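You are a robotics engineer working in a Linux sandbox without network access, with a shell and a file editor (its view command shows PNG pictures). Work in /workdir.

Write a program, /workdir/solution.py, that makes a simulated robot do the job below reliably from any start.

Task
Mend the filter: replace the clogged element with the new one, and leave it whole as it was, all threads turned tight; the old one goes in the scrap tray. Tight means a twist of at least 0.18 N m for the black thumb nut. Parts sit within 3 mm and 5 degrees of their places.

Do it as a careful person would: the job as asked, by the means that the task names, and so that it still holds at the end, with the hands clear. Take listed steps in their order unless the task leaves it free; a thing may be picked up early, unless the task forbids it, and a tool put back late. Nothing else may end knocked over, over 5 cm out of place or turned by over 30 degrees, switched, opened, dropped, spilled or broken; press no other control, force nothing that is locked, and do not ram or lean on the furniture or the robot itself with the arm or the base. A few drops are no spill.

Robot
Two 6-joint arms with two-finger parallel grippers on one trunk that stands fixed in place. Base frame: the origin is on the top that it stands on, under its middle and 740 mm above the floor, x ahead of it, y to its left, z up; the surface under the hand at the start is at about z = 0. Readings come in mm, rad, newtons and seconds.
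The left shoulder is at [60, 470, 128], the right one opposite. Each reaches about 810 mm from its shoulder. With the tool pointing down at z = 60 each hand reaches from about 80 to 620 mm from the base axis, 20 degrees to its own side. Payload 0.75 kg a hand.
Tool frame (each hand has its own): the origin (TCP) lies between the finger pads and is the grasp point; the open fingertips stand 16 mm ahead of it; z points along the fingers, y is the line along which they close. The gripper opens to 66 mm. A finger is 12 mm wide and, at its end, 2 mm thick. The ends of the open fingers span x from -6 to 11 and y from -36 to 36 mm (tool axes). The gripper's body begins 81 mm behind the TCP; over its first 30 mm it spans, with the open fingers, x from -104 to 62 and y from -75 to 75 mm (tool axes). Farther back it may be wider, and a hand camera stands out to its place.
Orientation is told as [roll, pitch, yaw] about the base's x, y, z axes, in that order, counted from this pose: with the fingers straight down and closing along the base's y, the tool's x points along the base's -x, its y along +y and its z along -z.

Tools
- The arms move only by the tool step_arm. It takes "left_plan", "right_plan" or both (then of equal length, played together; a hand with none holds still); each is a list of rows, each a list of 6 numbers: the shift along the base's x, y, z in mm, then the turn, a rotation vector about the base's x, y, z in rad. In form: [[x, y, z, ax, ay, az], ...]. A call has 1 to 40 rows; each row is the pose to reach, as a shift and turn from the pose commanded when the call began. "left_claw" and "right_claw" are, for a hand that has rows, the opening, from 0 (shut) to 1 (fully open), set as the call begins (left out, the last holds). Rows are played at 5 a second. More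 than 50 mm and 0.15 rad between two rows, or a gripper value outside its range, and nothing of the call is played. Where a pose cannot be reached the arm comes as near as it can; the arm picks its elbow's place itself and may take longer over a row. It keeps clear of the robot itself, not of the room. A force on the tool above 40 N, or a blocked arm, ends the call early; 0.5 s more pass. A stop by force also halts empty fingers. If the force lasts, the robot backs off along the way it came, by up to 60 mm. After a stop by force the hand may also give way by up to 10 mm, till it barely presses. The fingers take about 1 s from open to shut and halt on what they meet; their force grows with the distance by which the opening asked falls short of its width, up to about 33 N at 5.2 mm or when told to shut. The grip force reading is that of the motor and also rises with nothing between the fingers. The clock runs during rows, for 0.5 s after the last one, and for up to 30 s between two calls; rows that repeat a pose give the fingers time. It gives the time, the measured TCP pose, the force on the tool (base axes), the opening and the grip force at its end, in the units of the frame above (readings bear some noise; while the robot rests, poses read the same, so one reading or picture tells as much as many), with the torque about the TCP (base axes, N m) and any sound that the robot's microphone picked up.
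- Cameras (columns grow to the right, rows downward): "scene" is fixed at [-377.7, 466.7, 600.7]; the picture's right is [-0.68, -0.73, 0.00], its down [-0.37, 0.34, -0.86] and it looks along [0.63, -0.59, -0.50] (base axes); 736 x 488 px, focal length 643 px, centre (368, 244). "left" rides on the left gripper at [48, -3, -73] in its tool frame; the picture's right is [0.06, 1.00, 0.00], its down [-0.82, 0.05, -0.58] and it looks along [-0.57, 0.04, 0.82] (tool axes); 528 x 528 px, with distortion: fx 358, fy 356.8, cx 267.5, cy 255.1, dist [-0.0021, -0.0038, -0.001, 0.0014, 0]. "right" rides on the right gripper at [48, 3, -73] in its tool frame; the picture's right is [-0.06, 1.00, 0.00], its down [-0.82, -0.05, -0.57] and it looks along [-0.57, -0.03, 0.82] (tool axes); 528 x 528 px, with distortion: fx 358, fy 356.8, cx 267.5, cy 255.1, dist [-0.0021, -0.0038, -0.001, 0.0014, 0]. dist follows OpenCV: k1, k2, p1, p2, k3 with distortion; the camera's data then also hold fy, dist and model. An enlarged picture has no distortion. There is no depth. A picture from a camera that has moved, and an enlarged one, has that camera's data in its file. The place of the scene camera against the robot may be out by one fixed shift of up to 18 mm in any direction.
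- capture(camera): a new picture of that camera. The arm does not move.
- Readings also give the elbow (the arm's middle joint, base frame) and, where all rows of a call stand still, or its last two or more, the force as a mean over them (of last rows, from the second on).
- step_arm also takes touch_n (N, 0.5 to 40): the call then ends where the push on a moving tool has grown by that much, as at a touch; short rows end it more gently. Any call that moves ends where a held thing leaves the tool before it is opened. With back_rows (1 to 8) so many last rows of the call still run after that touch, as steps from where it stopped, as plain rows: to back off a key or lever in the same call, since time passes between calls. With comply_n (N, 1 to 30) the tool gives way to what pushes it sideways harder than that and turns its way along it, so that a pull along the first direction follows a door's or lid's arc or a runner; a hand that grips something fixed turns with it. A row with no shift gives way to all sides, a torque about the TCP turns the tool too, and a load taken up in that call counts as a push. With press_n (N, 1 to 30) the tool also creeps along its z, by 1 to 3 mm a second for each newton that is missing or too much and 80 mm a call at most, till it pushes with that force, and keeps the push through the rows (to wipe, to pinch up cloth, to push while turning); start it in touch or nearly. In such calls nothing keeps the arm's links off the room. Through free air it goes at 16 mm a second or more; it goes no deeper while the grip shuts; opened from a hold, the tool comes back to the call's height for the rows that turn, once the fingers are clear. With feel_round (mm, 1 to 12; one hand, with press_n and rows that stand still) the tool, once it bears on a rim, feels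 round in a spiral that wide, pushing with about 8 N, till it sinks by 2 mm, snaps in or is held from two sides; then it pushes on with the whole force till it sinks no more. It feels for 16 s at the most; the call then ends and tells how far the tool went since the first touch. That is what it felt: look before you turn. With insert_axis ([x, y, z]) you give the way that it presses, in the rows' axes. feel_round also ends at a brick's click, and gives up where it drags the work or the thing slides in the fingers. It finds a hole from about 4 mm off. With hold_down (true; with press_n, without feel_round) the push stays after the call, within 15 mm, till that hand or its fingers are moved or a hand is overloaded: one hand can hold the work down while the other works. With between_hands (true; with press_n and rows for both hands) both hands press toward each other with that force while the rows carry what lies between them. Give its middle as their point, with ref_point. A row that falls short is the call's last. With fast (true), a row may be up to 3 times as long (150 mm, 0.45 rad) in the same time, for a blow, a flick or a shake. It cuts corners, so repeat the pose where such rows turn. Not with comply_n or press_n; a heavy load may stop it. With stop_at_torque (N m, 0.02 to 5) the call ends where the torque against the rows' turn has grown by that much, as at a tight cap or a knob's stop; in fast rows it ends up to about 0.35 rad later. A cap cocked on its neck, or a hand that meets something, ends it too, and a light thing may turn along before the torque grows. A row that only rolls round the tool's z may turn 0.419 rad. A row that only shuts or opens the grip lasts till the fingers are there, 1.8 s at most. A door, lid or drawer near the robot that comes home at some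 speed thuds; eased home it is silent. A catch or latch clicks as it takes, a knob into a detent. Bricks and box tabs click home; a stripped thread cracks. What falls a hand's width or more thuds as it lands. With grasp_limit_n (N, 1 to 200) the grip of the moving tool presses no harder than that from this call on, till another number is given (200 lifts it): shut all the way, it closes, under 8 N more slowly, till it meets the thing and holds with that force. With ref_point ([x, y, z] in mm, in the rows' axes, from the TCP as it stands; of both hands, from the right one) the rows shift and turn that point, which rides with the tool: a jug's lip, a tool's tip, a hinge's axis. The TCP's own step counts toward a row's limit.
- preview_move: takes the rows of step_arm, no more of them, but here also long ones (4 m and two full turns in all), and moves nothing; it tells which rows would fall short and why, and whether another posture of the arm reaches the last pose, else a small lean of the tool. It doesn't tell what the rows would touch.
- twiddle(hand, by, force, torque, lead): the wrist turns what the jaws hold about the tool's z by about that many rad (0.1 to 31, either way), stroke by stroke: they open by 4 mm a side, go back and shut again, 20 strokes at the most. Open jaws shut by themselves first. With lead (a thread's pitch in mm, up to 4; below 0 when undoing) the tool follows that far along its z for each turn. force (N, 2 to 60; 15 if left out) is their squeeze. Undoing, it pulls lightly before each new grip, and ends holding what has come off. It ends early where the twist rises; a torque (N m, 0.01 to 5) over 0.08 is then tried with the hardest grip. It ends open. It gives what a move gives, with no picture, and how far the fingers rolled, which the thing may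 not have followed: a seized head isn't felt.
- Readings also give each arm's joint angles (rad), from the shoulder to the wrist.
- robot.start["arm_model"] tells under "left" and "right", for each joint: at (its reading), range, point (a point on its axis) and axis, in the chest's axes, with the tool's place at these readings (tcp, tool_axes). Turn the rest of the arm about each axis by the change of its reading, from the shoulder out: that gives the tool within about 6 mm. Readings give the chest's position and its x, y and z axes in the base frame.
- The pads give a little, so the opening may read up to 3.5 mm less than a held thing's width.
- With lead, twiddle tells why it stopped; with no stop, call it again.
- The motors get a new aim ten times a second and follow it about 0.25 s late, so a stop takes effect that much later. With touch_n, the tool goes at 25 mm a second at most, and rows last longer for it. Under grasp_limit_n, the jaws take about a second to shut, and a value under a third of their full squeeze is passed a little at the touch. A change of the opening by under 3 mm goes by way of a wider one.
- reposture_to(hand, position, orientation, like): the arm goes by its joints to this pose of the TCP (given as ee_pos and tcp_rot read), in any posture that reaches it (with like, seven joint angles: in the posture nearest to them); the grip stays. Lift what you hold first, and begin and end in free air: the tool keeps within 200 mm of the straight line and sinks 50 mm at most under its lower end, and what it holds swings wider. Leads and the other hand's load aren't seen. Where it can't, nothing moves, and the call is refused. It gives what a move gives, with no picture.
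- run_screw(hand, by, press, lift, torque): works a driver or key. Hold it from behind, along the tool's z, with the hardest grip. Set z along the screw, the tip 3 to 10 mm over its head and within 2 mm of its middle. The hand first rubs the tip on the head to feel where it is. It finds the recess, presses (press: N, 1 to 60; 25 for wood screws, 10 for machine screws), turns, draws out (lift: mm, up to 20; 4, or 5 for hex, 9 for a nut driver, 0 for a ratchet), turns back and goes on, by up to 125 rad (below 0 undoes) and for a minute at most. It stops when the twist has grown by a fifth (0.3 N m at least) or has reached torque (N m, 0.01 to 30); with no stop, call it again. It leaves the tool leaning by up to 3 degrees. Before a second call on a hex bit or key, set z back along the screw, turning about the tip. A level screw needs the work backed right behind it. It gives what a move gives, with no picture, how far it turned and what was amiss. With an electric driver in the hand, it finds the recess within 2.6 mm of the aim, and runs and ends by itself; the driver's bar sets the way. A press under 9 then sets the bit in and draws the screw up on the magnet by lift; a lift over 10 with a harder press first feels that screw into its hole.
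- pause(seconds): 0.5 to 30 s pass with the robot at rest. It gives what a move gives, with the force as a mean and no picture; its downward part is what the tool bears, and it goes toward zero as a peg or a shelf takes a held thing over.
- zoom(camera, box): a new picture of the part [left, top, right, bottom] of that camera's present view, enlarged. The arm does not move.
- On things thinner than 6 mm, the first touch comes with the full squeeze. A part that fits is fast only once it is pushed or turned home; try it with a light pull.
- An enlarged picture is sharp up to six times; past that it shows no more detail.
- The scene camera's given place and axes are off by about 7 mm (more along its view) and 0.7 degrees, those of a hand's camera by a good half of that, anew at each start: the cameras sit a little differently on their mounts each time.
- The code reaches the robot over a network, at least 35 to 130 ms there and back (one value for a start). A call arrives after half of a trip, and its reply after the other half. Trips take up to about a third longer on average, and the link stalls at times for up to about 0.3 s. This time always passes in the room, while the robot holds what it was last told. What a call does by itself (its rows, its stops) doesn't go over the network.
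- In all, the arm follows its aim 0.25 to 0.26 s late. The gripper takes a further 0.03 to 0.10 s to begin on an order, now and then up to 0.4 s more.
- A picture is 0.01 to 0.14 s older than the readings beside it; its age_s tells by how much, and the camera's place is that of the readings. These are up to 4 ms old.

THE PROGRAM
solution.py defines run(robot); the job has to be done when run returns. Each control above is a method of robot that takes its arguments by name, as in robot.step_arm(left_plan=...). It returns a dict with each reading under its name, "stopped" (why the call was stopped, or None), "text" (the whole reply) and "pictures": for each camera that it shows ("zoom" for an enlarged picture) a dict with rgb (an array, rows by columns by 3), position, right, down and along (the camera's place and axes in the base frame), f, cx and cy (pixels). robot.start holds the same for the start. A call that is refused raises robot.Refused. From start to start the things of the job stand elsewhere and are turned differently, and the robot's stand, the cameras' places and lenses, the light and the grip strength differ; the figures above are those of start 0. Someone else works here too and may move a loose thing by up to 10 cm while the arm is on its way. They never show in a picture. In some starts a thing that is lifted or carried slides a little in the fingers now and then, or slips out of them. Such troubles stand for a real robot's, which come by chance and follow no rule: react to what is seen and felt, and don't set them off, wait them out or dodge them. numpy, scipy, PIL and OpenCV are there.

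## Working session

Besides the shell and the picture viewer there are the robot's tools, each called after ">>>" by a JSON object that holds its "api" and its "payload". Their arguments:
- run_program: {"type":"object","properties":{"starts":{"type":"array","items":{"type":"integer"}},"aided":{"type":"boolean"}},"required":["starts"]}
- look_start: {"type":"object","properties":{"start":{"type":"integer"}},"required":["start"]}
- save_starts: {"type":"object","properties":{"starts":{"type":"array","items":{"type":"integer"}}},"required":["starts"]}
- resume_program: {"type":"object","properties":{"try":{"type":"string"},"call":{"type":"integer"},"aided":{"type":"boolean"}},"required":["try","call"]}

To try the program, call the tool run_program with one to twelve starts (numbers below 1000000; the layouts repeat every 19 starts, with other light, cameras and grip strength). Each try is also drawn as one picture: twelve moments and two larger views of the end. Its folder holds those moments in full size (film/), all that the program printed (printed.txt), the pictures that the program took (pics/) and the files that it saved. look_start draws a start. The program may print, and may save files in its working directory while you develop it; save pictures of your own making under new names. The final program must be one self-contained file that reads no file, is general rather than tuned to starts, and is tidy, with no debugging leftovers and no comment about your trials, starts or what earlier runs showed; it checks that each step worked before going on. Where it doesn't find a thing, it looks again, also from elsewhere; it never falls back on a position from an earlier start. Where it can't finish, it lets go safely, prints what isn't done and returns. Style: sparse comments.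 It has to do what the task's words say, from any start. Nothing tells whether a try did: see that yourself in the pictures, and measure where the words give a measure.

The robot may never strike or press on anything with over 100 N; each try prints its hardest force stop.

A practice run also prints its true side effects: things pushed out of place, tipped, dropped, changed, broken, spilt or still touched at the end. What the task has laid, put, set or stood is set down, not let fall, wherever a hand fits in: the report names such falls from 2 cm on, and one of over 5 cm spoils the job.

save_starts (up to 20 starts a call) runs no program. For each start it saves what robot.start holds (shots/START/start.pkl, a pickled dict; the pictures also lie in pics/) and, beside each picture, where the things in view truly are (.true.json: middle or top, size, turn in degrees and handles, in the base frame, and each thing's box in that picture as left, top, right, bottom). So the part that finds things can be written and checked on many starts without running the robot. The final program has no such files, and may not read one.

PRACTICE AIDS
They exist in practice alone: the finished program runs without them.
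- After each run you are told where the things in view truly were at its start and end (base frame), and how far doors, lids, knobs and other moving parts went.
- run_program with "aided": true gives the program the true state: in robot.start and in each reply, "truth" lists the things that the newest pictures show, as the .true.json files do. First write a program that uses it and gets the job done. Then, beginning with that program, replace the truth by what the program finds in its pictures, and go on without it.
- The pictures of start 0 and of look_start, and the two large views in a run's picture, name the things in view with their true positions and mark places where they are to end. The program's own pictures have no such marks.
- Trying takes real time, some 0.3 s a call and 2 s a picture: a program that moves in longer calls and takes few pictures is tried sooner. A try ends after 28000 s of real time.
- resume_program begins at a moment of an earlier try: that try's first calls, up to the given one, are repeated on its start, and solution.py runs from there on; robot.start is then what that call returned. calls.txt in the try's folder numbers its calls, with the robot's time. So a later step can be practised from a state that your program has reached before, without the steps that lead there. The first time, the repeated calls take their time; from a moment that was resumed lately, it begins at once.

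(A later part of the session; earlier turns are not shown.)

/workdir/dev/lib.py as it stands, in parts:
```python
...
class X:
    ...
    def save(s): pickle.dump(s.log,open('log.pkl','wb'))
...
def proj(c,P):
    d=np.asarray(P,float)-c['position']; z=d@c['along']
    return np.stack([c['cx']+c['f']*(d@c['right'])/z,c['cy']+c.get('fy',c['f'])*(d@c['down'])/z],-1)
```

>>> {"api": "run_program", "payload": {"starts": [0,3,6], "aided": true}}

```text
start 0: the program ran to its end; ended at 33 s after 68 calls; force stops 0; side effects: none; picture: runs/003_start0/film.png
truly, at the start (base frame, mm): element middle [258.0, -204.0, 28.0], turned 82.0 degrees; clear filter bowl middle [205.0, -10.0, 80.0], turned -90.0 degrees; black thumb nut middle [205.0, -10.0, 126.0], turned -90.0 degrees; clogged element middle [205.0, -10.0, 79.0], turned -90.0 degrees; scrap tray top [161.0, 153.0, 4.0], turned -62.0 degrees; filter leaflet middle [457.0, -102.0, 133.0], turned -79.0 degrees; scrap tray middle [161.0, 153.0, 18.0], turned -62.0 degrees
truly, at the end (base frame, mm): element middle [258.0, -204.0, 28.0], turned 82.0 degrees; clear filter bowl middle [205.0, -10.0, 80.0], turned -90.0 degrees; black thumb nut middle [205.0, -10.0, 126.0], turned -90.0 degrees; clogged element middle [205.0, -10.0, 79.0], turned -90.0 degrees; scrap tray top [161.0, 153.0, 4.0], turned -62.0 degrees; scrap tray middle [161.0, 153.0, 18.0], turned -62.0 degrees; filter leaflet middle [457.0, -102.0, 133.0], turned -79.0 degrees
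9 None t 5.9
right cmd [205. -10. 200.] err [  0.2   0.  -12. ] [-1.09  0.17  0.06] F [-1.4, -1.4, -4.0] [0.2, 0.02, 0.02] open 65.9 None t 6.8
right cmd [205. -10. 240.] err [-0.1 -1.6 -3.5] [ 0.   -0.11  0.11] F [-4.8, -11.5, -5.7] [0.18, -0.03, -0.01] open 65.9 None t 7.9
right cmd [175. -10. 200.] err [ 0.9  0.5 -9.7] [-1.2   0.11  0.4 ] F [3.0, 13.0, 2.7] [-0.17, 0.09, 0.05] open 65.9 None t 8.9
right cmd [205. -10. 200.] err [ 1.8 -2.7 -2.3] [-0.06 -0.17 -0.17] F [-3.2, -11.3, -5.0] [0.26, 0.02, -0.01] open 65.9 None t 9.8
right cmd [205.  20. 200.] err [ 2.4 -2.2 -1.7] [-0.11 -0.17  0.29] F [-4.2, -12.2, -5.2] [0.12, -0.02, -0.01] open 65.9 None t 10.6
right cmd [205. -10. 200.] err [ 1.6  1.4 -7.9] [-0.92  0.11  0.  ] F [3.4, 11.7, 3.6] [-0.14, 0.07, -0.02] open 65.9 None t 11.5
right cmd [205. -40. 200.] err [ 1.6  1.8 -6.6] [-0.8   0.11  0.  ] F [3.5, 10.7, 2.7] [-0.14, 0.06, -0.02] open 65.9 None t 12.4
right cmd [205. -10. 200.] err [-0.3 -2.1 -2.1] [-0.11 -0.23  0.29] F [-3.6, -9.6, -4.5] [0.18, -0.04, 0.03] open 65.9 None t 13.3
right cmd [225. -10. 200.] err [ 1.  -1.4 -2. ] [-0.11 -0.17 -0.17] F [-4.0, -11.7, -5.0] [0.21, -0.07, -0.02] open 65.9 None t 14.2
right cmd [205. -10. 200.] err [ -0.8   1.7 -10.3] [-1.09  0.11  0.4 ] F [4.2, 13.4, 3.4] [-0.25, 0.01, -0.02] open 65.9 None t 15.1
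right cmd [205. -10. 200.] err [ -0.7   0.1 -10.1] [-0.95  0.77 -0.23] F [-1.5, -2.1, -3.9] [0.21, -0.13, -0.02] open 65.9 None t 16.9
right cmd [205. -10. 200.] err [-0.9 -1.3 -7.5] [-1.09  1.12 -0.12] F [-2.4, -4.1, -4.2] [0.19, -0.15, -0.02] open 65.9 None t 18.9
right cmd [205. -10. 200.] err [ 0.7 -0.6 -9.2] [-1.09  0.11  0.4 ] F [1.3, 3.8, 0.3] [-0.14, 0.0, 0.04] open 65.9 None t 22.1
right cmd [205. -10. 200.] err [ 0.2 -1.2 -8.3] [-1.46 -0.5   0.56] F [-0.3, -4.1, -4.2] [0.09, -0.06, 0.0] open 65.9 None t 23.9
right cmd [205. -10. 200.] err [-0.5 -1.9 -3.3] [-1.77 -0.54  0.4 ] F [-3.0, -10.9, -3.6] [0.21, -0.08, -0.02] open 65.9 None t 25.8
right cmd [205. -10. 200.] err [-0.8  0.5 -9.2] [-0.92 -0.17  0.11] F [1.7, 5.0, -1.5] [0.13, -0.09, -0.04] open 65.9 None t 28.9
right cmd [145. -10. 200.] err [-1.6  1.4 -8.4] [-1.26 -0.12  0.53] F [-0.1, 13.1, 2.3] [-0.22, 0.1, -0.04] open 65.9 None t 30.2
right cmd [205. -60. 200.] err [ 2.5 -1.6 -5.7] [-1.2  -0.28 -0.29] F [3.1, 8.1, 2.6] [-0.23, 0.01, 0.0] open 65.9 None t 31.6
right cmd [205.  40. 200.] err [ -0.6 -23.   -5.3] [6.59 0.02 0.29] F [-3.2, -10.6, -3.6] [0.12, 0.05, 0.03] open 65.9 None t 33.3

start 3: the program ran to its end; ended at 36 s after 68 calls; force stops 0; side effects: none; picture: runs/003_start3/film.png
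truly, at the start (base frame, mm): element middle [267.0, -247.0, 28.0], turned 132.0 degrees; clear filter bowl middle [255.0, -110.0, 80.0], turned -90.0 degrees; black thumb nut middle [255.0, -110.0, 126.0], turned -90.0 degrees; clogged element middle [255.0, -110.0, 79.0], turned -90.0 degrees; scrap tray top [173.0, 78.0, 4.0], turned -73.0 degrees; medium yellow-capped cup middle [433.0, 525.0, 84.0], turned 95.0 degrees; small yellow-capped cup middle [461.0, 460.0, 79.0], turned 169.0 degrees; large blue-capped cup middle [457.0, 590.0, 88.0], turned -50.0 degrees; large yellow-capped cup middle [429.0, 660.0, 88.0], turned -53.0 degrees; medium yellow-capped cup middle [459.0, 725.0, 84.0], turned 58.0 degrees; filter leaflet middle [542.0, -168.0, 133.0], turned -83.0 degrees
truly, at the end (base frame, mm): element middle [267.0, -247.0, 28.0], turned 132.0 degrees; clear filter bowl middle [255.0, -110.0, 80.0], turned -90.0 degrees; black thumb nut middle [255.0, -110.0, 126.0], turned -90.0 degrees; clogged element middle [255.0, -110.0, 79.0], turned -90.0 degrees; scrap tray top [173.0, 78.0, 4.0], turned -73.0 degrees; scrap tray middle [173.0, 78.0, 18.0], turned -73.0 degrees; filter leaflet middle [542.0, -168.0, 133.0], turned -83.0 degrees; small yellow-capped cup middle [461.0, 460.0, 79.0], turned 169.0 degrees; medium yellow-capped cup middle [433.0, 525.0, 84.0], turned 95.0 degrees; large blue-capped cup middle [457.0, 590.0, 88.0], turned -50.0 degrees; large yellow-capped cup middle [429.0, 660.0, 88.0], turned -53.0 degrees
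md [ 255. -110.  200.] err [-1.1 -0.9 -8.3] [-0.69 -0.    0.11] F [-1.8, -3.3, -2.5] [0.19, -0.05, 0.02] open 65.9 None t 7.5
right cmd [ 255. -110.  240.] err [-0.6 -0.3 -5.8] [-0.52 -0.11 -0.  ] F [-2.8, -4.7, -3.8] [0.2, -0.06, 0.0] open 65.9 None t 8.7
right cmd [ 225. -110.  200.] err [ 0.5  0.5 -6.9] [-1.2   0.23  0.12] F [4.0, 8.0, 1.1] [-0.15, 0.1, -0.02] open 65.9 None t 9.9
right cmd [ 255. -110.  200.] err [ 0.3 -2.5 -2.4] [-0.29 -0.29 -0.23] F [-3.8, -6.0, -2.9] [0.2, -0.05, 0.01] open 65.9 None t 10.8
right cmd [255. -80. 200.] err [ 0.4 -2.6 -1.8] [-0.4  -0.17  0.17] F [-3.1, -6.7, -2.9] [0.21, -0.07, 0.03] open 65.9 None t 11.8
right cmd [ 255. -110.  200.] err [ 1.2  1.2 -6.5] [-1.2   0.23 -0.23] F [4.2, 7.6, 2.5] [-0.14, 0.17, -0.03] open 65.9 None t 12.8
right cmd [ 255. -140.  200.] err [ 1.   0.2 -6.9] [-0.97  0.12 -0.23] F [4.2, 7.5, 2.5] [-0.15, 0.12, 0.02] open 65.9 None t 13.7
right cmd [ 255. -110.  200.] err [-1.3 -1.6 -2.9] [-0.29 -0.29  0.23] F [-2.3, -6.4, -2.9] [0.21, -0.06, 0.04] open 65.9 None t 14.7
right cmd [ 275. -110.  200.] err [-1.2 -1.4 -2.4] [-0.29 -0.34 -0.12] F [-4.0, -6.5, -3.8] [0.26, -0.09, -0.03] open 65.9 None t 15.7
right cmd [ 255. -110.  200.] err [ 0.   1.  -6.9] [-1.2   0.17  0.23] F [4.4, 8.3, 2.9] [-0.23, 0.11, 0.01] open 65.9 None t 16.6
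right cmd [ 255. -110.  200.] err [-0.1  0.8 -7.3] [-0.76  0.64 -0.23] F [5.8, 8.7, 1.9] [-0.15, 0.03, -0.02] open 65.9 None t 18.6
right cmd [ 255. -110.  200.] err [-0.6  0.4 -8.2] [-0.85  0.79 -0.01] F [0.0, 1.8, -2.5] [0.15, -0.16, -0.01] open 65.9 None t 20.6
right cmd [ 255. -110.  200.] err [ 0.9 -0.2 -7.8] [-1.03  0.11  0.29] F [-0.1, 1.9, -2.6] [0.27, -0.01, 0.01] open 65.9 None t 23.7
right cmd [ 255. -110.  200.] err [-0.3 -0.9 -6. ] [-1.58 -0.02  0.33] F [0.1, -0.3, -1.3] [0.06, 0.0, 0.02] open 65.9 None t 25.8
right cmd [ 255. -110.  200.] err [-1.  -1.2 -3.1] [-1.76  0.1   0.28] F [-3.6, -4.8, -3.1] [0.06, -0.12, 0.03] open 65.9 None t 27.8
right cmd [ 255. -110.  200.] err [ 0.1  0.2 -6.6] [-1.09 -0.11 -0.23] F [3.4, 5.8, 2.2] [-0.17, 0.03, -0.03] open 65.9 None t 31.0
right cmd [ 195. -110.  200.] err [ 0.3  0.9 -6.5] [-1.15  0.17  0.22] F [1.2, 7.5, 2.2] [-0.22, 0.1, -0.09] open 65.9 None t 32.3
right cmd [ 255. -160.  200.] err [ 0.6  0.1 -3.7] [-1.09 -0.17 -0.12] F [4.8, 4.9, 1.8] [-0.21, 0.09, 0.03] open 65.9 None t 33.9
right cmd [255. -60. 200.] err [-0.4 -0.7 -2.3] [-0.11  0.11  0.4 ] F [-3.5, -9.2, -3.3] [0.11, 0.04, 0.0] open 65.9 None t 35.9

start 6: the program ran to its end; ended at 34 s after 68 calls; force stops 0; side effects: none; picture: runs/003_start6/film.png
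truly, at the start (base frame, mm): element middle [70.0, -129.0, 28.0], turned -120.0 degrees; clear filter bowl middle [105.0, -10.0, 80.0], turned -90.0 degrees; black thumb nut middle [105.0, -10.0, 126.0], turned -90.0 degrees; clogged element middle [105.0, -10.0, 79.0], turned -90.0 degrees; scrap tray top [137.0, 131.0, 4.0], turned -107.0 degrees; filter leaflet middle [458.0, -15.0, 133.0], turned -98.0 degrees; scrap tray middle [137.0, 131.0, 18.0], turned -107.0 degrees
truly, at the end (base frame, mm): element middle [70.0, -129.0, 28.0], turned -120.0 degrees; clear filter bowl middle [105.0, -10.0, 80.0], turned -90.0 degrees; black thumb nut middle [105.0, -10.0, 126.0], turned -90.0 degrees; clogged element middle [105.0, -10.0, 79.0], turned -90.0 degrees; scrap tray top [137.0, 131.0, 4.0], turned -107.0 degrees; scrap tray middle [137.0, 131.0, 18.0], turned -107.0 degrees; filter leaflet middle [458.0, -15.0, 133.0], turned -98.0 degrees
0.16, 0.07, 0.02] open 66.2 None t 6.4
right cmd [105. -10. 200.] err [ -1.4  -0.8 -12.2] [-1.49 -0.11 -0.  ] F [0.4, 0.0, -4.3] [0.17, 0.09, 0.01] open 66.2 None t 7.2
right cmd [105. -10. 240.] err [-1.3 -1.5 -3.3] [-0.4  -0.17 -0.  ] F [-1.3, -9.3, -5.8] [0.17, 0.08, 0.01] open 66.2 None t 8.3
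right cmd [ 75. -10. 200.] err [-0.4  1.  -7. ] [-1.2  -0.17  0.23] F [-0.2, 13.5, 4.1] [-0.14, 0.08, 0.0] open 66.2 None t 9.4
right cmd [105. -10. 200.] err [ 0.  -1.1 -7.6] [-1.09 -0.23 -0.4 ] F [0.6, -1.9, -3.6] [0.16, 0.08, 0.0] open 66.2 None t 10.2
right cmd [105.  20. 200.] err [-0.4 -4.  -0.2] [-0.17 -0.23 -0.  ] F [-0.8, -10.8, -6.2] [0.15, 0.0, 0.01] open 66.2 None t 11.1
right cmd [105. -10. 200.] err [-1.   2.2 -7.1] [-0.97 -0.17 -0.12] F [1.1, 11.7, 3.1] [-0.14, 0.06, 0.01] open 66.2 None t 11.9
right cmd [105. -40. 200.] err [-1.1  2.2 -5.4] [-0.92 -0.29 -0.12] F [-0.5, 10.3, 3.3] [-0.09, 0.05, -0.04] open 66.2 None t 12.8
right cmd [105. -10. 200.] err [-0.1 -2.2 -0.6] [-0.17 -0.29 -0.  ] F [-0.7, -10.4, -4.1] [0.15, 0.08, -0.03] open 66.2 None t 13.6
right cmd [125. -10. 200.] err [-0.3 -1.5  0.3] [-0.23 -0.29 -0.29] F [-1.3, -11.5, -4.1] [0.25, 0.1, 0.0] open 66.2 None t 14.5
right cmd [105. -10. 200.] err [-1.3  0.4 -2.1] [-0.52 -0.29  0.17] F [0.6, 8.6, 3.9] [-0.18, 0.07, 0.05] open 66.2 None t 15.3
right cmd [105. -10. 200.] err [-1.   0.2 -4. ] [-0.4   0.04 -0.29] F [0.5, 5.8, 1.7] [-0.01, 0.07, 0.02] open 66.2 None t 17.2
right cmd [105. -10. 200.] err [-1.2 -0.8 -4.6] [-0.58  0.68  0.11] F [-0.8, 5.1, 1.0] [-0.21, -0.04, -0.02] open 66.2 None t 19.0
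right cmd [105. -10. 200.] err [ 0.4 -0.7 -4.3] [-0.57 -0.12  0.11] F [0.4, 0.9, -1.3] [0.18, 0.1, 0.01] open 66.2 None t 22.1
right cmd [105. -10. 200.] err [ 0.  -2.1 -1.5] [-1.07 -0.83  0.23] F [-0.4, -7.7, -4.6] [0.11, 0.07, 0.02] open 66.2 None t 23.9
right cmd [105. -10. 200.] err [-0.3 -2.6 -0.8] [-1.48 -0.84  0.29] F [-0.8, -8.2, -1.5] [-0.12, 0.1, 0.0] open 66.2 None t 25.8
right cmd [105. -10. 200.] err [-1.   0.3 -2.7] [-0.69 -0.69 -0.12] F [-0.1, -0.6, -0.9] [0.24, -0.12, 0.0] open 66.2 None t 28.9
right cmd [ 45. -10. 200.] err [-0.3 -0.9 -2.1] [-0.49 -0.06  0.65] F [-0.4, -2.2, -0.3] [0.19, 0.08, 0.08] open 66.2 None t 30.1
right cmd [105. -60. 200.] err [ 0.4  0.4 -2.9] [-0.86 -0.29 -0.12] F [0.4, 8.5, 2.2] [-0.12, -0.02, 0.03] open 66.2 None t 31.6
right cmd [105.  40. 200.] err [  0.8 -11.2  -1.7] [ 4.7  -0.18 -0.28] F [-1.5, -10.8, -4.7] [1.04, 0.0, 0.05] open 66.2 None t 33.4
```

```bash
cd /workdir; cat > dev/v1.py <<'EOF'
import pickle,numpy as np,cv2
from PIL import Image
ims=[]
for s in (0,3,6):
    L=pickle.load(open(f'runs/003_start{s}/log.pkl','rb'))
    Z=[r['pictures']['zoom'] for t,r in L if t=='zoom']
    print(len(Z),[round(z['f']) for z in Z])
    ims.append(np.hstack([cv2.resize(Z[i]['rgb'],(400,400),interpolation=cv2.INTER_AREA) for i in (2,14,18)]))
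Image.fromarray(np.vstack(ims)).save('pics/m.png')
print([r for t,r in L if t=='zoom'][2]['truth'])
EOF
python3 dev/v1.py
```

```text
23 [2093, 851, 755, 696, 755, 846, 798, 768, 773, 758, 756, 770, 743, 758, 679, 704, 758, 646, 710, 758, 669, 752, 776]
23 [2181, 854, 777, 717, 761, 843, 804, 770, 775, 764, 756, 771, 743, 764, 679, 696, 761, 651, 712, 764, 669, 764, 780]
23 [2181, 854, 768, 701, 755, 847, 801, 761, 780, 761, 759, 773, 749, 771, 681, 702, 767, 653, 712, 770, 681, 763, 790]
[{'name': 'element', 'centre': [70.0, -129.0, 28.0], 'size': [39.0, 39.0, 56.0], 'yaw': -120.0, 'tilt': 0, 'foot_top_z': [0.0, 56.0]}, {'name': 'clear filter bowl', 'centre': [105.0, -10.0, 80.0], 'size': [57.0, 57.0, 72.0], 'yaw': -90.0, 'tilt': 0, 'foot_top_z': [44.0, 116.0]}, {'name': 'black thumb nut', 'centre': [105.0, -10.0, 126.0], 'size': [29.0, 29.0, 19.0], 'yaw': -90.0, 'tilt': 0, 'foot_top_z': [116.0, 135.0]}, {'name': 'clogged element', 'centre': [105.0, -10.0, 79.0], 'size': [39.0, 39.0, 56.0], 'yaw': -90.0, 'tilt': 0, 'foot_top_z': [51.0, 107.0]}, {'name': 'scrap tray', 'top': [137.0, 131.0, 4.0], 'size': [114.0, 144.0], 'yaw': -107.0}, {'name': 'scrap tray', 'centre': [137.0, 131.0, 18.0], 'size': [130.0, 160.0, 35.0], 'yaw': -107.0, 'tilt': 0, 'foot_top_z': [0.0, 35.0]}, {'name': 'filter leaflet', 'centre': [458.0, -15.0, 133.0], 'size': [420.0, 193.0, 265.0], 'yaw': -98.0, 'tilt': 0, 'foot_top_z': [0.0, 265.0]}]
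```

View /workdir/pics/m.png

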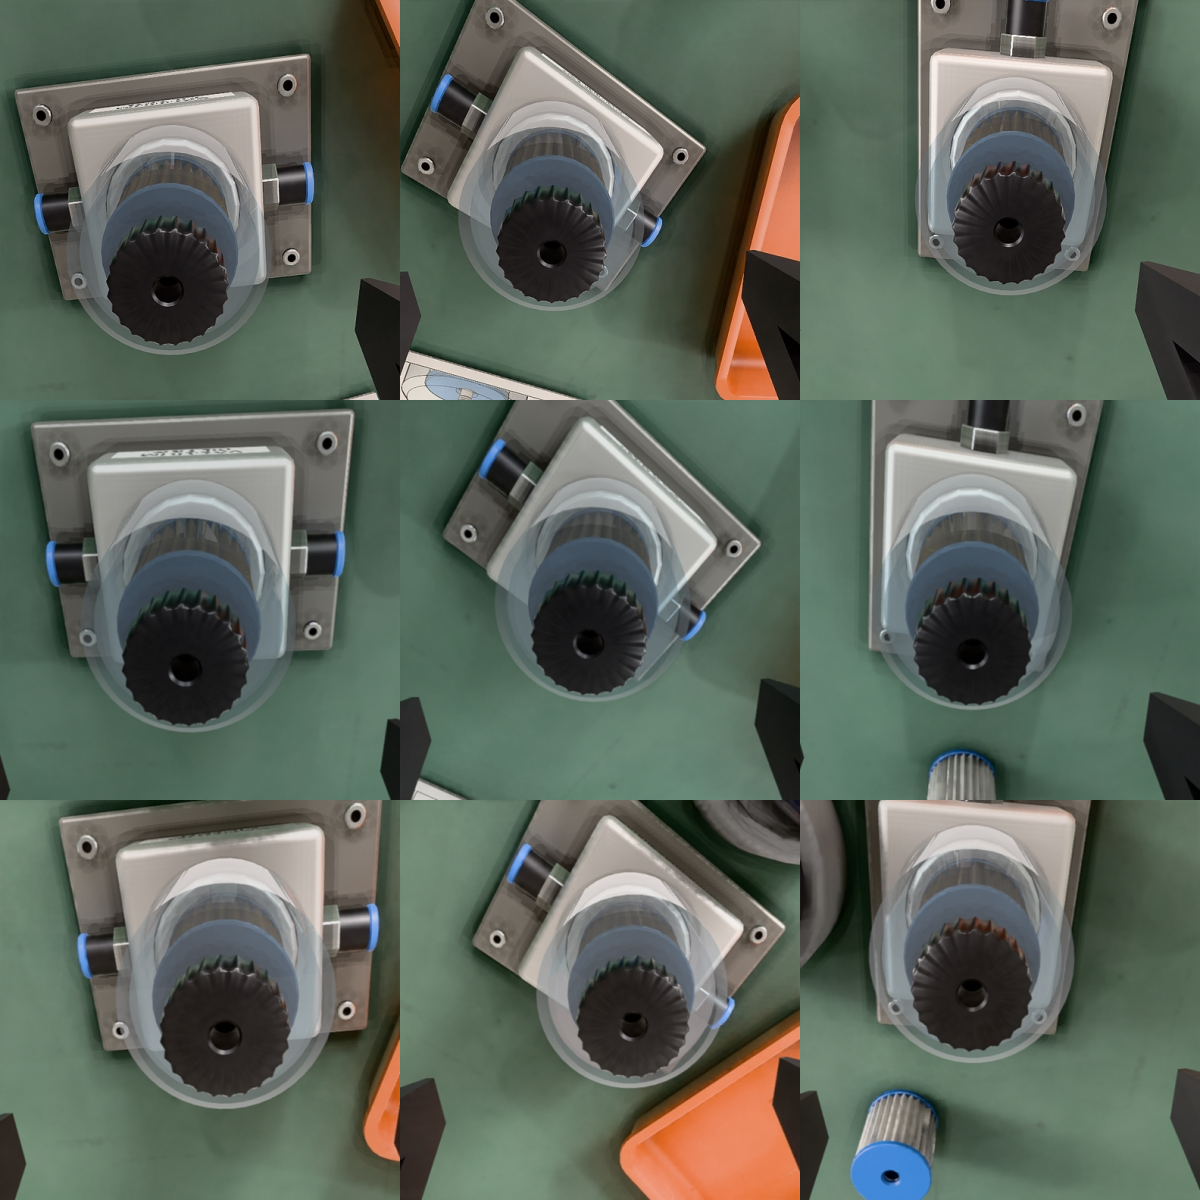

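```bash
cd /workdir; cat > dev/geo1.py <<'EOF'
import pickle,numpy as np,cv2,itertools,sys
sys.path.insert(0,'dev')
from lib import *
from scipy import ndimage as ni
from scipy.optimize import least_squares
from PIL import Image
def cands(g,s,n=25):
    R=int(np.ceil(5.2*s)); yy,xx=np.mgrid[-R:R+1,-R:R+1]; r=np.hypot(xx,yy)/s
    t=np.interp(r,[0,1.3,2.0,3.0,3.8,9],[0,0,1,1,.4,.4]).astype(np.float32)
    m=cv2.matchTemplate(cv2.copyMakeBorder(g,R,R,R,R,cv2.BORDER_REPLICATE),t,cv2.TM_CCOEFF_NORMED)
    pk=(m==ni.maximum_filter(m,7))&(m>0.45)
    v,u=np.nonzero(pk); o=np.argsort(-m[v,u])[:n]; out=[]
    for i in o:
        a,b=u[i],v[i]
        if not(0<a<m.shape[1]-1 and 0<b<m.shape[0]-1): continue
        du=.5*(m[b,a-1]-m[b,a+1])/(m[b,a-1]-2*m[b,a]+m[b,a+1]); dv=.5*(m[b-1,a]-m[b+1,a])/(m[b-1,a]-2*m[b,a]+m[b+1,a])
        out.append((a+du,b+dv,m[b,a]))
    return np.array(out)
if __name__=='__main__':
  data=[]
  for s,c in ((0,[205,-10,0]),(3,[255,-110,0]),(6,[105,-10,0])):
    L=pickle.load(open(f'runs/003_start{s}/log.pkl','rb'))
    k=0
    for t,r in L:
        if t=='move': mv=r
        if t!='zoom' or k==0:
            k+=t=='zoom'; continue
        z=r['pictures']['zoom']; g=z['rgb'].astype(np.float32).mean(2)
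        d=(np.array(c)-z['position'])@z['along']
        C=cands(g,z['f']/d)
        P=proj(z,np.array(c)+np.array([[a*31,b*46,7] for a in(-1,1) for b in(-1,1)]))
        print(s,k,np.round(C[:5],2).tolist()); k+=1
        if k<4: print('   ',P.round().tolist())
EOF
python3 dev/geo1.py | head -30
```

```text
0 1 [[100.69, 372.93, 0.84], [374.82, 344.07, 0.79]]
    [[115.0, 95.0], [417.0, 75.0], [143.0, 302.0], [408.0, 287.0]]
0 2 [[384.64, 339.82, 0.8], [103.38, 371.41, 0.78]]
    [[108.0, 93.0], [425.0, 72.0], [140.0, 304.0], [413.0, 290.0]]
0 3 [[390.68, 336.99, 0.81], [105.93, 370.47, 0.7]]
0 4 [[103.7, 372.96, 0.81], [385.57, 341.32, 0.79]]
0 5 [[103.71, 369.85, 0.83], [377.96, 339.91, 0.81]]
0 6 [[388.72, 373.48, 0.8], [108.41, 402.21, 0.75], [64.54, 197.02, 0.48], [385.51, 160.51, 0.47]]
0 7 [[104.88, 363.83, 0.82], [384.71, 329.39, 0.78]]
0 8 [[400.53, 338.92, 0.78]]
0 9 [[385.77, 336.05, 0.81], [104.09, 367.81, 0.78]]
0 10 [[84.8, 357.19, 0.83], [366.14, 323.61, 0.59]]
0 11 [[103.74, 369.35, 0.8], [382.94, 337.42, 0.77]]
0 12 [[100.97, 298.13, 0.8], [381.81, 263.61, 0.78]]
0 13 [[382.64, 344.95, 0.8], [101.4, 374.74, 0.79]]
0 14 [[33.45, 218.82, 0.68], [370.81, 205.98, 0.67]]
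0 15 [[345.04, 289.64, 0.51]]
0 16 [[381.26, 338.7, 0.79], [100.26, 369.38, 0.76]]
0 17 [[108.85, 233.87, 0.63], [421.72, 173.03, 0.6]]
0 18 [[359.7, 335.73, 0.52], [178.94, 319.42, 0.51]]
0 19 [[104.23, 372.14, 0.8], [384.62, 340.58, 0.79]]
0 20 [[377.41, 300.34, 0.72], [145.46, 322.85, 0.7], [101.55, 158.89, 0.56], [384.42, 128.32, 0.54]]
0 21 [[114.01, 359.51, 0.83], [356.49, 81.27, 0.48]]
0 22 [[341.69, 330.86, 0.76], [25.04, 125.43, 0.48]]
3 1 [[117.04, 312.26, 0.88], [408.65, 301.96, 0.77], [447.63, 26.69, 0.45]]
    [[115.0, 97.0], [417.0, 76.0], [143.0, 304.0], [409.0, 289.0]]
3 2 [[115.14, 314.29, 0.86], [412.98, 304.87, 0.81], [456.75, 23.4, 0.46]]
    [[110.0, 92.0], [424.0, 71.0], [142.0, 303.0], [414.0, 288.0]]
3 3 [[415.11, 312.31, 0.82], [113.32, 320.88, 0.81], [463.87, 28.86, 0.45]]
3 4 [[114.19, 319.51, 0.86], [412.29, 311.28, 0.81], [458.75, 30.37, 0.45]]
```

```bash
cd /workdir; cat > dev/geo1.py <<'EOF'
import pickle,numpy as np,cv2,itertools,sys
sys.path.insert(0,'dev')
from lib import *
from scipy import ndimage as ni
from scipy.optimize import least_squares
from PIL import Image
def rect(cam,c,z,half,s):
    a=np.arange(-half*s,half*s+1)/s
    X,Y=np.meshgrid(c[0]+a,c[1]+a,indexing='ij')
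    uv=proj(cam,np.stack([X,Y,np.full_like(X,z)],-1)).astype(np.float32)
    return cv2.remap(cam['rgb'],uv[...,0]-.5,uv[...,1]-.5,cv2.INTER_CUBIC,borderMode=cv2.BORDER_CONSTANT)
def cands(g,s,n=25):
    R=int(np.ceil(4.6*s)); yy,xx=np.mgrid[-R:R+1,-R:R+1]; r=np.hypot(xx,yy)/s
    t=np.interp(r,[0,1.3,1.9,2.8,3.5,9],[0,0,1,1,.4,.4]).astype(np.float32)
    m=cv2.matchTemplate(cv2.copyMakeBorder(g,R,R,R,R,cv2.BORDER_REPLICATE),t,cv2.TM_CCOEFF_NORMED)
    pk=(m==ni.maximum_filter(m,7))&(m>0.45)
    v,u=np.nonzero(pk); o=np.argsort(-m[v,u])[:n]; out=[]
    for i in o:
        a,b=u[i],v[i]
        if not(0<a<m.shape[1]-1 and 0<b<m.shape[0]-1): continue
        du=.5*(m[b,a-1]-m[b,a+1])/(m[b,a-1]-2*m[b,a]+m[b,a+1]); dv=.5*(m[b-1,a]-m[b+1,a])/(m[b-1,a]-2*m[b,a]+m[b+1,a])
        out.append((b+dv,a+du,m[b,a]))
    return np.array(out).reshape(-1,3)
if __name__=='__main__':
  ims=[]
  for s,c in ((0,[205,-10,0]),(3,[255,-110,0]),(6,[105,-10,0])):
    L=pickle.load(open(f'runs/003_start{s}/log.pkl','rb'))
    Z=[r['pictures']['zoom'] for t,r in L if t=='zoom']
    for k in (0,1,2,14):
        im=rect(Z[k],c,8,90,4)
        C=cands(im.astype(np.float32).mean(2),4); C[:,:2]=C[:,:2]/4-90
        print(s,k,np.round(C[:6],2).tolist())
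        if k in(0,1) and s<6: ims.append(im[60:-60,60:-60])
  Image.fromarray(np.vstack([np.hstack(ims[:2]),np.hstack(ims[2:])])).save('pics/m.png')
EOF
python3 dev/geo1.py | head -30
```

```text
0 0 [[4.42, -56.0, 0.61], [76.85, 47.84, 0.58]]
0 1 [[-19.2, 32.23, 0.66], [55.33, -64.45, 0.64], [50.17, 35.16, 0.62], [-15.48, -66.01, 0.48]]
0 2 [[-21.71, 33.32, 0.65], [47.58, 37.12, 0.64], [54.05, -62.47, 0.63]]
0 14 [[-18.59, 33.19, 0.68], [57.1, -61.45, 0.64], [-13.72, -64.18, 0.47]]
3 0 [[36.23, 35.99, 0.59], [-35.26, -64.98, 0.55], [-34.36, 36.5, 0.51]]
3 1 [[33.2, -55.3, 0.74], [35.47, 46.06, 0.66], [-35.49, 47.86, 0.57], [-37.84, -53.84, 0.49]]
3 2 [[34.2, -55.47, 0.7], [36.75, 46.08, 0.68], [-34.33, 48.06, 0.58], [-36.89, -53.92, 0.46]]
3 14 [[34.46, -51.29, 0.75], [-34.12, 52.69, 0.61]]
6 0 [[-27.07, -71.42, 0.56], [45.06, 29.57, 0.51]]
6 1 [[30.77, -37.17, 0.76], [26.91, 63.15, 0.75], [-43.59, 60.07, 0.66], [-39.29, -40.34, 0.56], [17.44, -3.11, 0.52]]
6 2 [[27.05, 60.67, 0.79], [30.8, -39.64, 0.72], [-43.29, 57.73, 0.66], [-39.15, -42.49, 0.56]]
6 14 [[30.58, -38.21, 0.79], [-43.91, 59.58, 0.69]]
```

```bash
cd /workdir; cat > dev/geo2.py <<'EOF'
import sys; sys.path.insert(0,'dev')
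from geo1 import *
tiles=[];prof=[]
for s,c in ((0,[205,-10,0]),(3,[255,-110,0]),(6,[105,-10,0])):
    L=pickle.load(open(f'runs/003_start{s}/log.pkl','rb'))
    Z=[r['pictures']['zoom'] for t,r in L if t=='zoom']
    row=[]
    for k in (1,3):
        im=rect(Z[k],c,8,90,4)
        C=cands(im.astype(np.float32).mean(2),4); C[:,:2]=C[:,:2]/4-90
        for p in C[:4]:
            t=rect(Z[k],np.array(c[:2])+p[:2],8,7,8); row.append(t)
            yy,xx=np.mgrid[-56:57,-56:57]; r=np.hypot(xx,yy)/8; g=t.mean(2)
            prof.append([g[(abs(r-a)<.15)].mean() for a in np.arange(0,6,.3)])
    while len(row)<8: row.append(row[0]*0)
    tiles.append(np.hstack(row))
Image.fromarray(np.vstack(tiles)).save('pics/m.png')
print(np.round(np.mean(prof,0)))
EOF
python3 dev/geo2.py
```

```text
[ 15.  16.  16.  16.  17.  32.  81. 136. 153. 151. 162. 162. 140. 113.
  93.  91.  95.  97.  98.  99.]
```

View /workdir/pics/m.png

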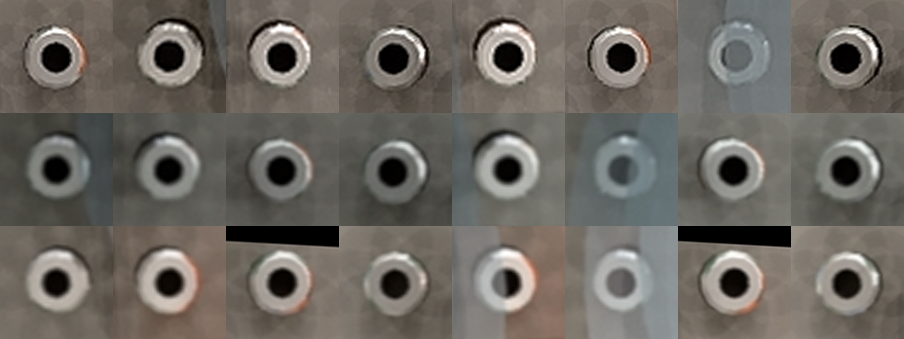

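```bash
cd /workdir; cat > dev/geo3.py <<'EOF'
import sys; sys.path.insert(0,'dev')
from geo1 import *
def cands(g,s,n=12):
    R=int(np.ceil(3.4*s)); yy,xx=np.mgrid[-R:R+1,-R:R+1]; r=np.hypot(xx,yy)/s
    t=np.interp(r,[0,1.4,2.2,3.4,4.0,9],[0,0,1,1,.6,.6]).astype(np.float32)
    m=cv2.matchTemplate(cv2.copyMakeBorder(g,R,R,R,R,cv2.BORDER_REPLICATE),t,cv2.TM_CCOEFF_NORMED)
    pk=(m==ni.maximum_filter(m,7))&(m>0.55)
    v,u=np.nonzero(pk); o=np.argsort(-m[v,u])[:n]; out=[]
    for i in o:
        a,b=u[i],v[i]
        if not(0<a<m.shape[1]-1 and 0<b<m.shape[0]-1): continue
        du=.5*(m[b,a-1]-m[b,a+1])/(m[b,a-1]-2*m[b,a]+m[b,a+1]); dv=.5*(m[b-1,a]-m[b+1,a])/(m[b-1,a]-2*m[b,a]+m[b+1,a])
        out.append((b+dv,a+du,m[b,a]))
    return np.array(out).reshape(-1,3)
S=np.array([[a*35,b*50] for a in(-1,1) for b in(-1,1)],float)
def screws(z,c):
    im=rect(z,c,8,90,4); C=cands(im.astype(np.float32).mean(2),4); P=C[:,:2]/4-90
    best=None
    for i,j in itertools.permutations(range(len(P)),2):
        for a,b in itertools.combinations(range(4),2):
            w=complex(*(P[j]-P[i]))/complex(*(S[b]-S[a]))
            if abs(w-1)>.15: continue
            Q=(S[:,0]+1j*S[:,1]-complex(*S[a]))*w+complex(*P[i])
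            D=abs(Q[:,None]-(P[:,0]+1j*P[:,1])[None]); k=D.argmin(1); ok=D.min(1)<3
            sc=C[k[ok],2].sum()-abs(Q.mean())/100
            if best is None or sc>best[0]: best=(sc,k,ok)
    _,k,ok=best
    return ok,proj(z,np.c_[P[k]+c[:2],np.full(4,8)])
def hole(z,c):
    # nut's top: dark disc with a darker hole
    im=rect(z,c,135,35,6).astype(np.float32).mean(2)
    d=(im<60).astype(np.uint8); d=cv2.morphologyEx(d,cv2.MORPH_CLOSE,np.ones((9,9)))
    dt=cv2.distanceTransform(np.pad(d,1),cv2.DIST_L2,5)[1:-1,1:-1]
    return im,dt
if __name__=='__main__':
  out=[]
  for s,c in ((0,[205,-10,0]),(3,[255,-110,0]),(6,[105,-10,0])):
    c=np.array(c,float)
    L=pickle.load(open(f'runs/003_start{s}/log.pkl','rb')); k=0
    for t,r in L:
        if t=='move': mv=r
        if t!='zoom': continue
        k+=1
        if k==1: continue
        z=r['pictures']['zoom']; ok,uv=screws(z,c)
        if ok.sum()<4: print(s,k,'few',ok.sum()); continue
        Rc=np.c_[z['right'],z['down'],z['along']]
        tcp=np.array(mv['right_ee_pos'])
        def cam(p):
            R=rv(p[3:]); Q=R@Rc
            return dict(z,position=R@(z['position']-tcp)+tcp+p[:3],right=Q[:,0],down=Q[:,1],along=Q[:,2])
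        f=lambda p:(proj(cam(p),np.c_[S+c[:2],np.full(4,8)])-uv).ravel()
        o=least_squares(f,np.zeros(6))
        print(s,k,'read',np.round(tcp-c,1),np.round(mv['right_tcp_rot'],2),'d',o.x[:3].round(1),np.degrees(o.x[3:]).round(2),'res',np.abs(o.fun).max().round(2))
EOF
python3 dev/geo3.py
```

```text
0 2 read [ -0.9  -2.6 238.8] [-0.  0.  0.] d [-4.9  4.   4.4] [ 2.94  3.21 -2.01] res 0.16
0 3 read [  0.8   1.1 189.5] [-0.02  0.    0.  ] d [-5.3  5.5  4.5] [ 2.78  3.26 -2.71] res 0.17
0 4 read [  0.4   0.6 161.5] [-0.02  0.    0.  ] d [-5.2  5.5  4.6] [ 2.78  3.33 -3.09] res 0.07
0 5 read [  0.2   0.  188. ] [-0.02  0.    0.  ] d [-5.4  5.5  4.3] [ 2.73  3.31 -2.76] res 0.15
0 6 read [-1.000e-01 -1.600e+00  2.365e+02] [ 0. -0.  0.] d [-4.4  4.5  4.5] [ 2.79  3.36 -2.1 ] res 0.12
0 7 read [-29.1   0.5 190.3] [-0.02  0.    0.01] d [-5.6  5.2  4.6] [ 2.55  3.49 -2.77] res 0.11
0 8 read [  1.8  -2.7 197.7] [-0. -0. -0.] d [-4.9  4.7  4.5] [ 2.98  3.44 -2.62] res 0.07
0 9 read [  2.4  27.8 198.3] [-0. -0.  0.] d [-11.4  11.8   2.7] [ 0.75  1.27 -2.68] res 1.91
0 10 read [  1.6   1.4 192.1] [-0.02  0.    0.  ] d [-4.8  5.6  4.5] [ 2.8   3.35 -2.72] res 0.2
0 11 read [  1.6 -28.2 193.4] [-0.01  0.    0.  ] d [-6.1  5.7  4.1] [ 2.88  3.11 -2.93] res 0.05
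0 12 read [ -0.3  -2.1 197.9] [-0. -0.  0.] d [-5.   4.5  4.7] [ 2.98  3.42 -2.62] res 0.05
0 13 read [ 21.   -1.4 198. ] [-0. -0. -0.] d [-5.3  5.3  4.6] [ 2.94  3.08 -2.58] res 0.14
0 14 read [ -0.8   1.7 189.7] [-0.02  0.    0.01] d [-5.5  5.6  4.4] [ 2.79  3.23 -2.67] res 0.17
0 15 few 3
0 16 few 2
0 17 read [  0.7  -0.6 190.8] [-0.02  0.    0.01] d [-5.5  5.4  4.3] [ 2.78  3.19 -2.69] res 0.14
0 18 few 3
0 19 few 3
0 20 read [ -0.8   0.5 190.8] [-0.02 -0.    0.  ] d [-5.7  5.6  4.4] [ 2.69  3.19 -2.71] res 0.13
0 21 few 3
0 22 few 3
0 23 few 3
3 2 read [ -1.7  -1.7 238.5] [-0.01  0.    0.  ] d [-3.1  5.8 -4.9] [-0.49 -1.22  1.21] res 0.02
3 3 read [ -0.6   0.6 200.4] [-0.01 -0.    0.  ] d [-3.6  4.9 -4.9] [-0.35 -1.3   1.35] res 0.07
3 4 read [-1.300e+00 -1.000e-01  1.714e+02] [ 0. -0.  0.] d [-3.2  4.5 -4.9] [-0.3  -1.22  1.42] res 0.05
3 5 read [ -1.1  -0.9 191.7] [-0.01  0.    0.  ] d [-3.6  4.8 -4.9] [-0.37 -1.3   1.38] res 0.1
3 6 read [ -0.6  -0.3 234.2] [-0.01 -0.    0.  ] d [-3.4  5.6 -5. ] [-0.42 -1.31  1.22] res 0.02
3 7 read [-29.5   0.5 193.1] [-0.02  0.    0.  ] d [-3.7  5.1 -4.9] [-0.34 -1.3   1.4 ] res 0.04
3 8 read [  0.3  -2.5 197.6] [-0. -0. -0.] d [-3.2  5.2 -4.8] [-0.44 -1.25  1.34] res 0.07
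3 9 few 3
3 10 read [  1.2   1.2 193.5] [-0.02  0.   -0.  ] d [-3.3  5.2 -4.9] [-0.44 -1.31  1.34] res 0.1
3 11 read [  1.  -29.8 193.1] [-0.02  0.   -0.  ] d [-3.   4.7 -4.6] [-0.41 -1.14  1.39] res 0.17
3 12 read [ -1.3  -1.6 197.1] [-0. -0.  0.] d [-3.7  5.2 -4.8] [-0.43 -1.34  1.35] res 0.01
3 13 few 2
3 14 read [  0.    1.  193.1] [-0.02  0.    0.  ] d [-3.4  4.7 -5. ] [-0.41 -1.23  1.36] res 0.15
3 15 few 2
3 16 few 2
3 17 read [  0.9  -0.2 192.2] [-0.02  0.    0.  ] d [-3.3  4.6 -5.1] [-0.35 -1.28  1.36] res 0.1
3 18 few 2
3 19 few 2
3 20 read [1.000e-01 2.000e-01 1.934e+02] [-0.02 -0.   -0.  ] d [-3.4  5.2 -4.9] [-0.46 -1.27  1.36] res 0.05
3 21 read [-59.7   0.9 193.5] [-0.02 -0.3   0.01] d [-4.4  5.9 -6. ] [-0.48 -1.31  1.66] res 0.07
3 22 few 3
3 23 few 3
6 2 read [ -1.6  -2.  241. ] [-0.01 -0.    0.  ] d [ 4.4 -5.7 -1.1] [-1.38 -0.39 -2.57] res 0.07
6 3 read [ -1.2   1.6 195.2] [-0.02 -0.    0.  ] d [ 4.4 -5.4 -0.7] [-1.12 -0.47 -2.47] res 0.0
6 4 read [ -1.4   1.  164. ] [-0.02 -0.    0.  ] d [ 4.2 -5.6  0. ] [-1.21 -0.46 -2.44] res 0.13
6 5 read [ -1.4  -0.8 187.8] [-0.03 -0.    0.  ] d [ 4.3 -5.6 -1.9] [-1.16 -0.46 -2.44] res 0.02
6 6 read [ -1.3  -1.5 236.7] [-0.01 -0.    0.  ] d [ 4.3 -5.4 -1.8] [-1.1  -0.46 -2.58] res 0.08
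6 7 read [-30.4   1.  193. ] [-0.02 -0.    0.  ] d [ 4.5 -5.6 -0.8] [-1.15 -0.48 -2.41] res 0.14
6 8 read [  0.   -1.1 192.4] [-0.02 -0.   -0.01] d [ 4.1 -6.6 -1. ] [-0.86 -0.54 -2.4 ] res 0.39
6 9 few 3
6 10 read [ -1.    2.2 192.9] [-0.02 -0.   -0.  ] d [ 3.9 -4.   0.2] [-1.06 -0.52 -2.46] res 0.06
6 11 few 2
6 12 read [-1.000e-01 -2.200e+00  1.994e+02] [-0. -0.  0.] d [ 3.6 -7.1 -1.3] [-0.97 -0.55 -2.41] res 0.33
6 13 few 2
6 14 read [ -1.3   0.4 197.9] [-0.01 -0.    0.  ] d [ 4.  -5.4 -1. ] [-1.13 -0.51 -2.46] res 0.09
6 15 few 2
6 16 few 3
6 17 read [  0.4  -0.7 195.7] [-0.01 -0.    0.  ] d [ 3.6 -6.4 -1.1] [-0.9  -0.6  -2.38] res 0.28
6 18 few 2
6 19 few 2
6 20 read [ -1.    0.3 197.3] [-0.01 -0.01 -0.  ] d [ 3.8 -5.9 -1.1] [-0.91 -0.6  -2.41] res 0.31
6 21 read [-60.3  -0.9 197.9] [-0.01 -0.3   0.01] d [ 4.3 -5.  -1.4] [-0.3  -0.3  -2.53] res 0.09
6 22 few 3
6 23 few 3
```

```bash
cd /workdir; cat > dev/v2.py <<'EOF'
import pickle,numpy as np,cv2
from PIL import Image
ims=[]
for s in (0,3,6):
    L=pickle.load(open(f'runs/003_start{s}/log.pkl','rb'))
    Z=[r['pictures']['right']['rgb'] for t,r in L if t=='cap']
    m=np.percentile(np.array(Z),70,axis=0)
    ims.append((255*(m/255)**.5).astype(np.uint8))
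Image.fromarray(np.hstack(ims)[100:]).save('pics/m.png')
EOF
python3 dev/v2.py
```

```text
(no output)
```

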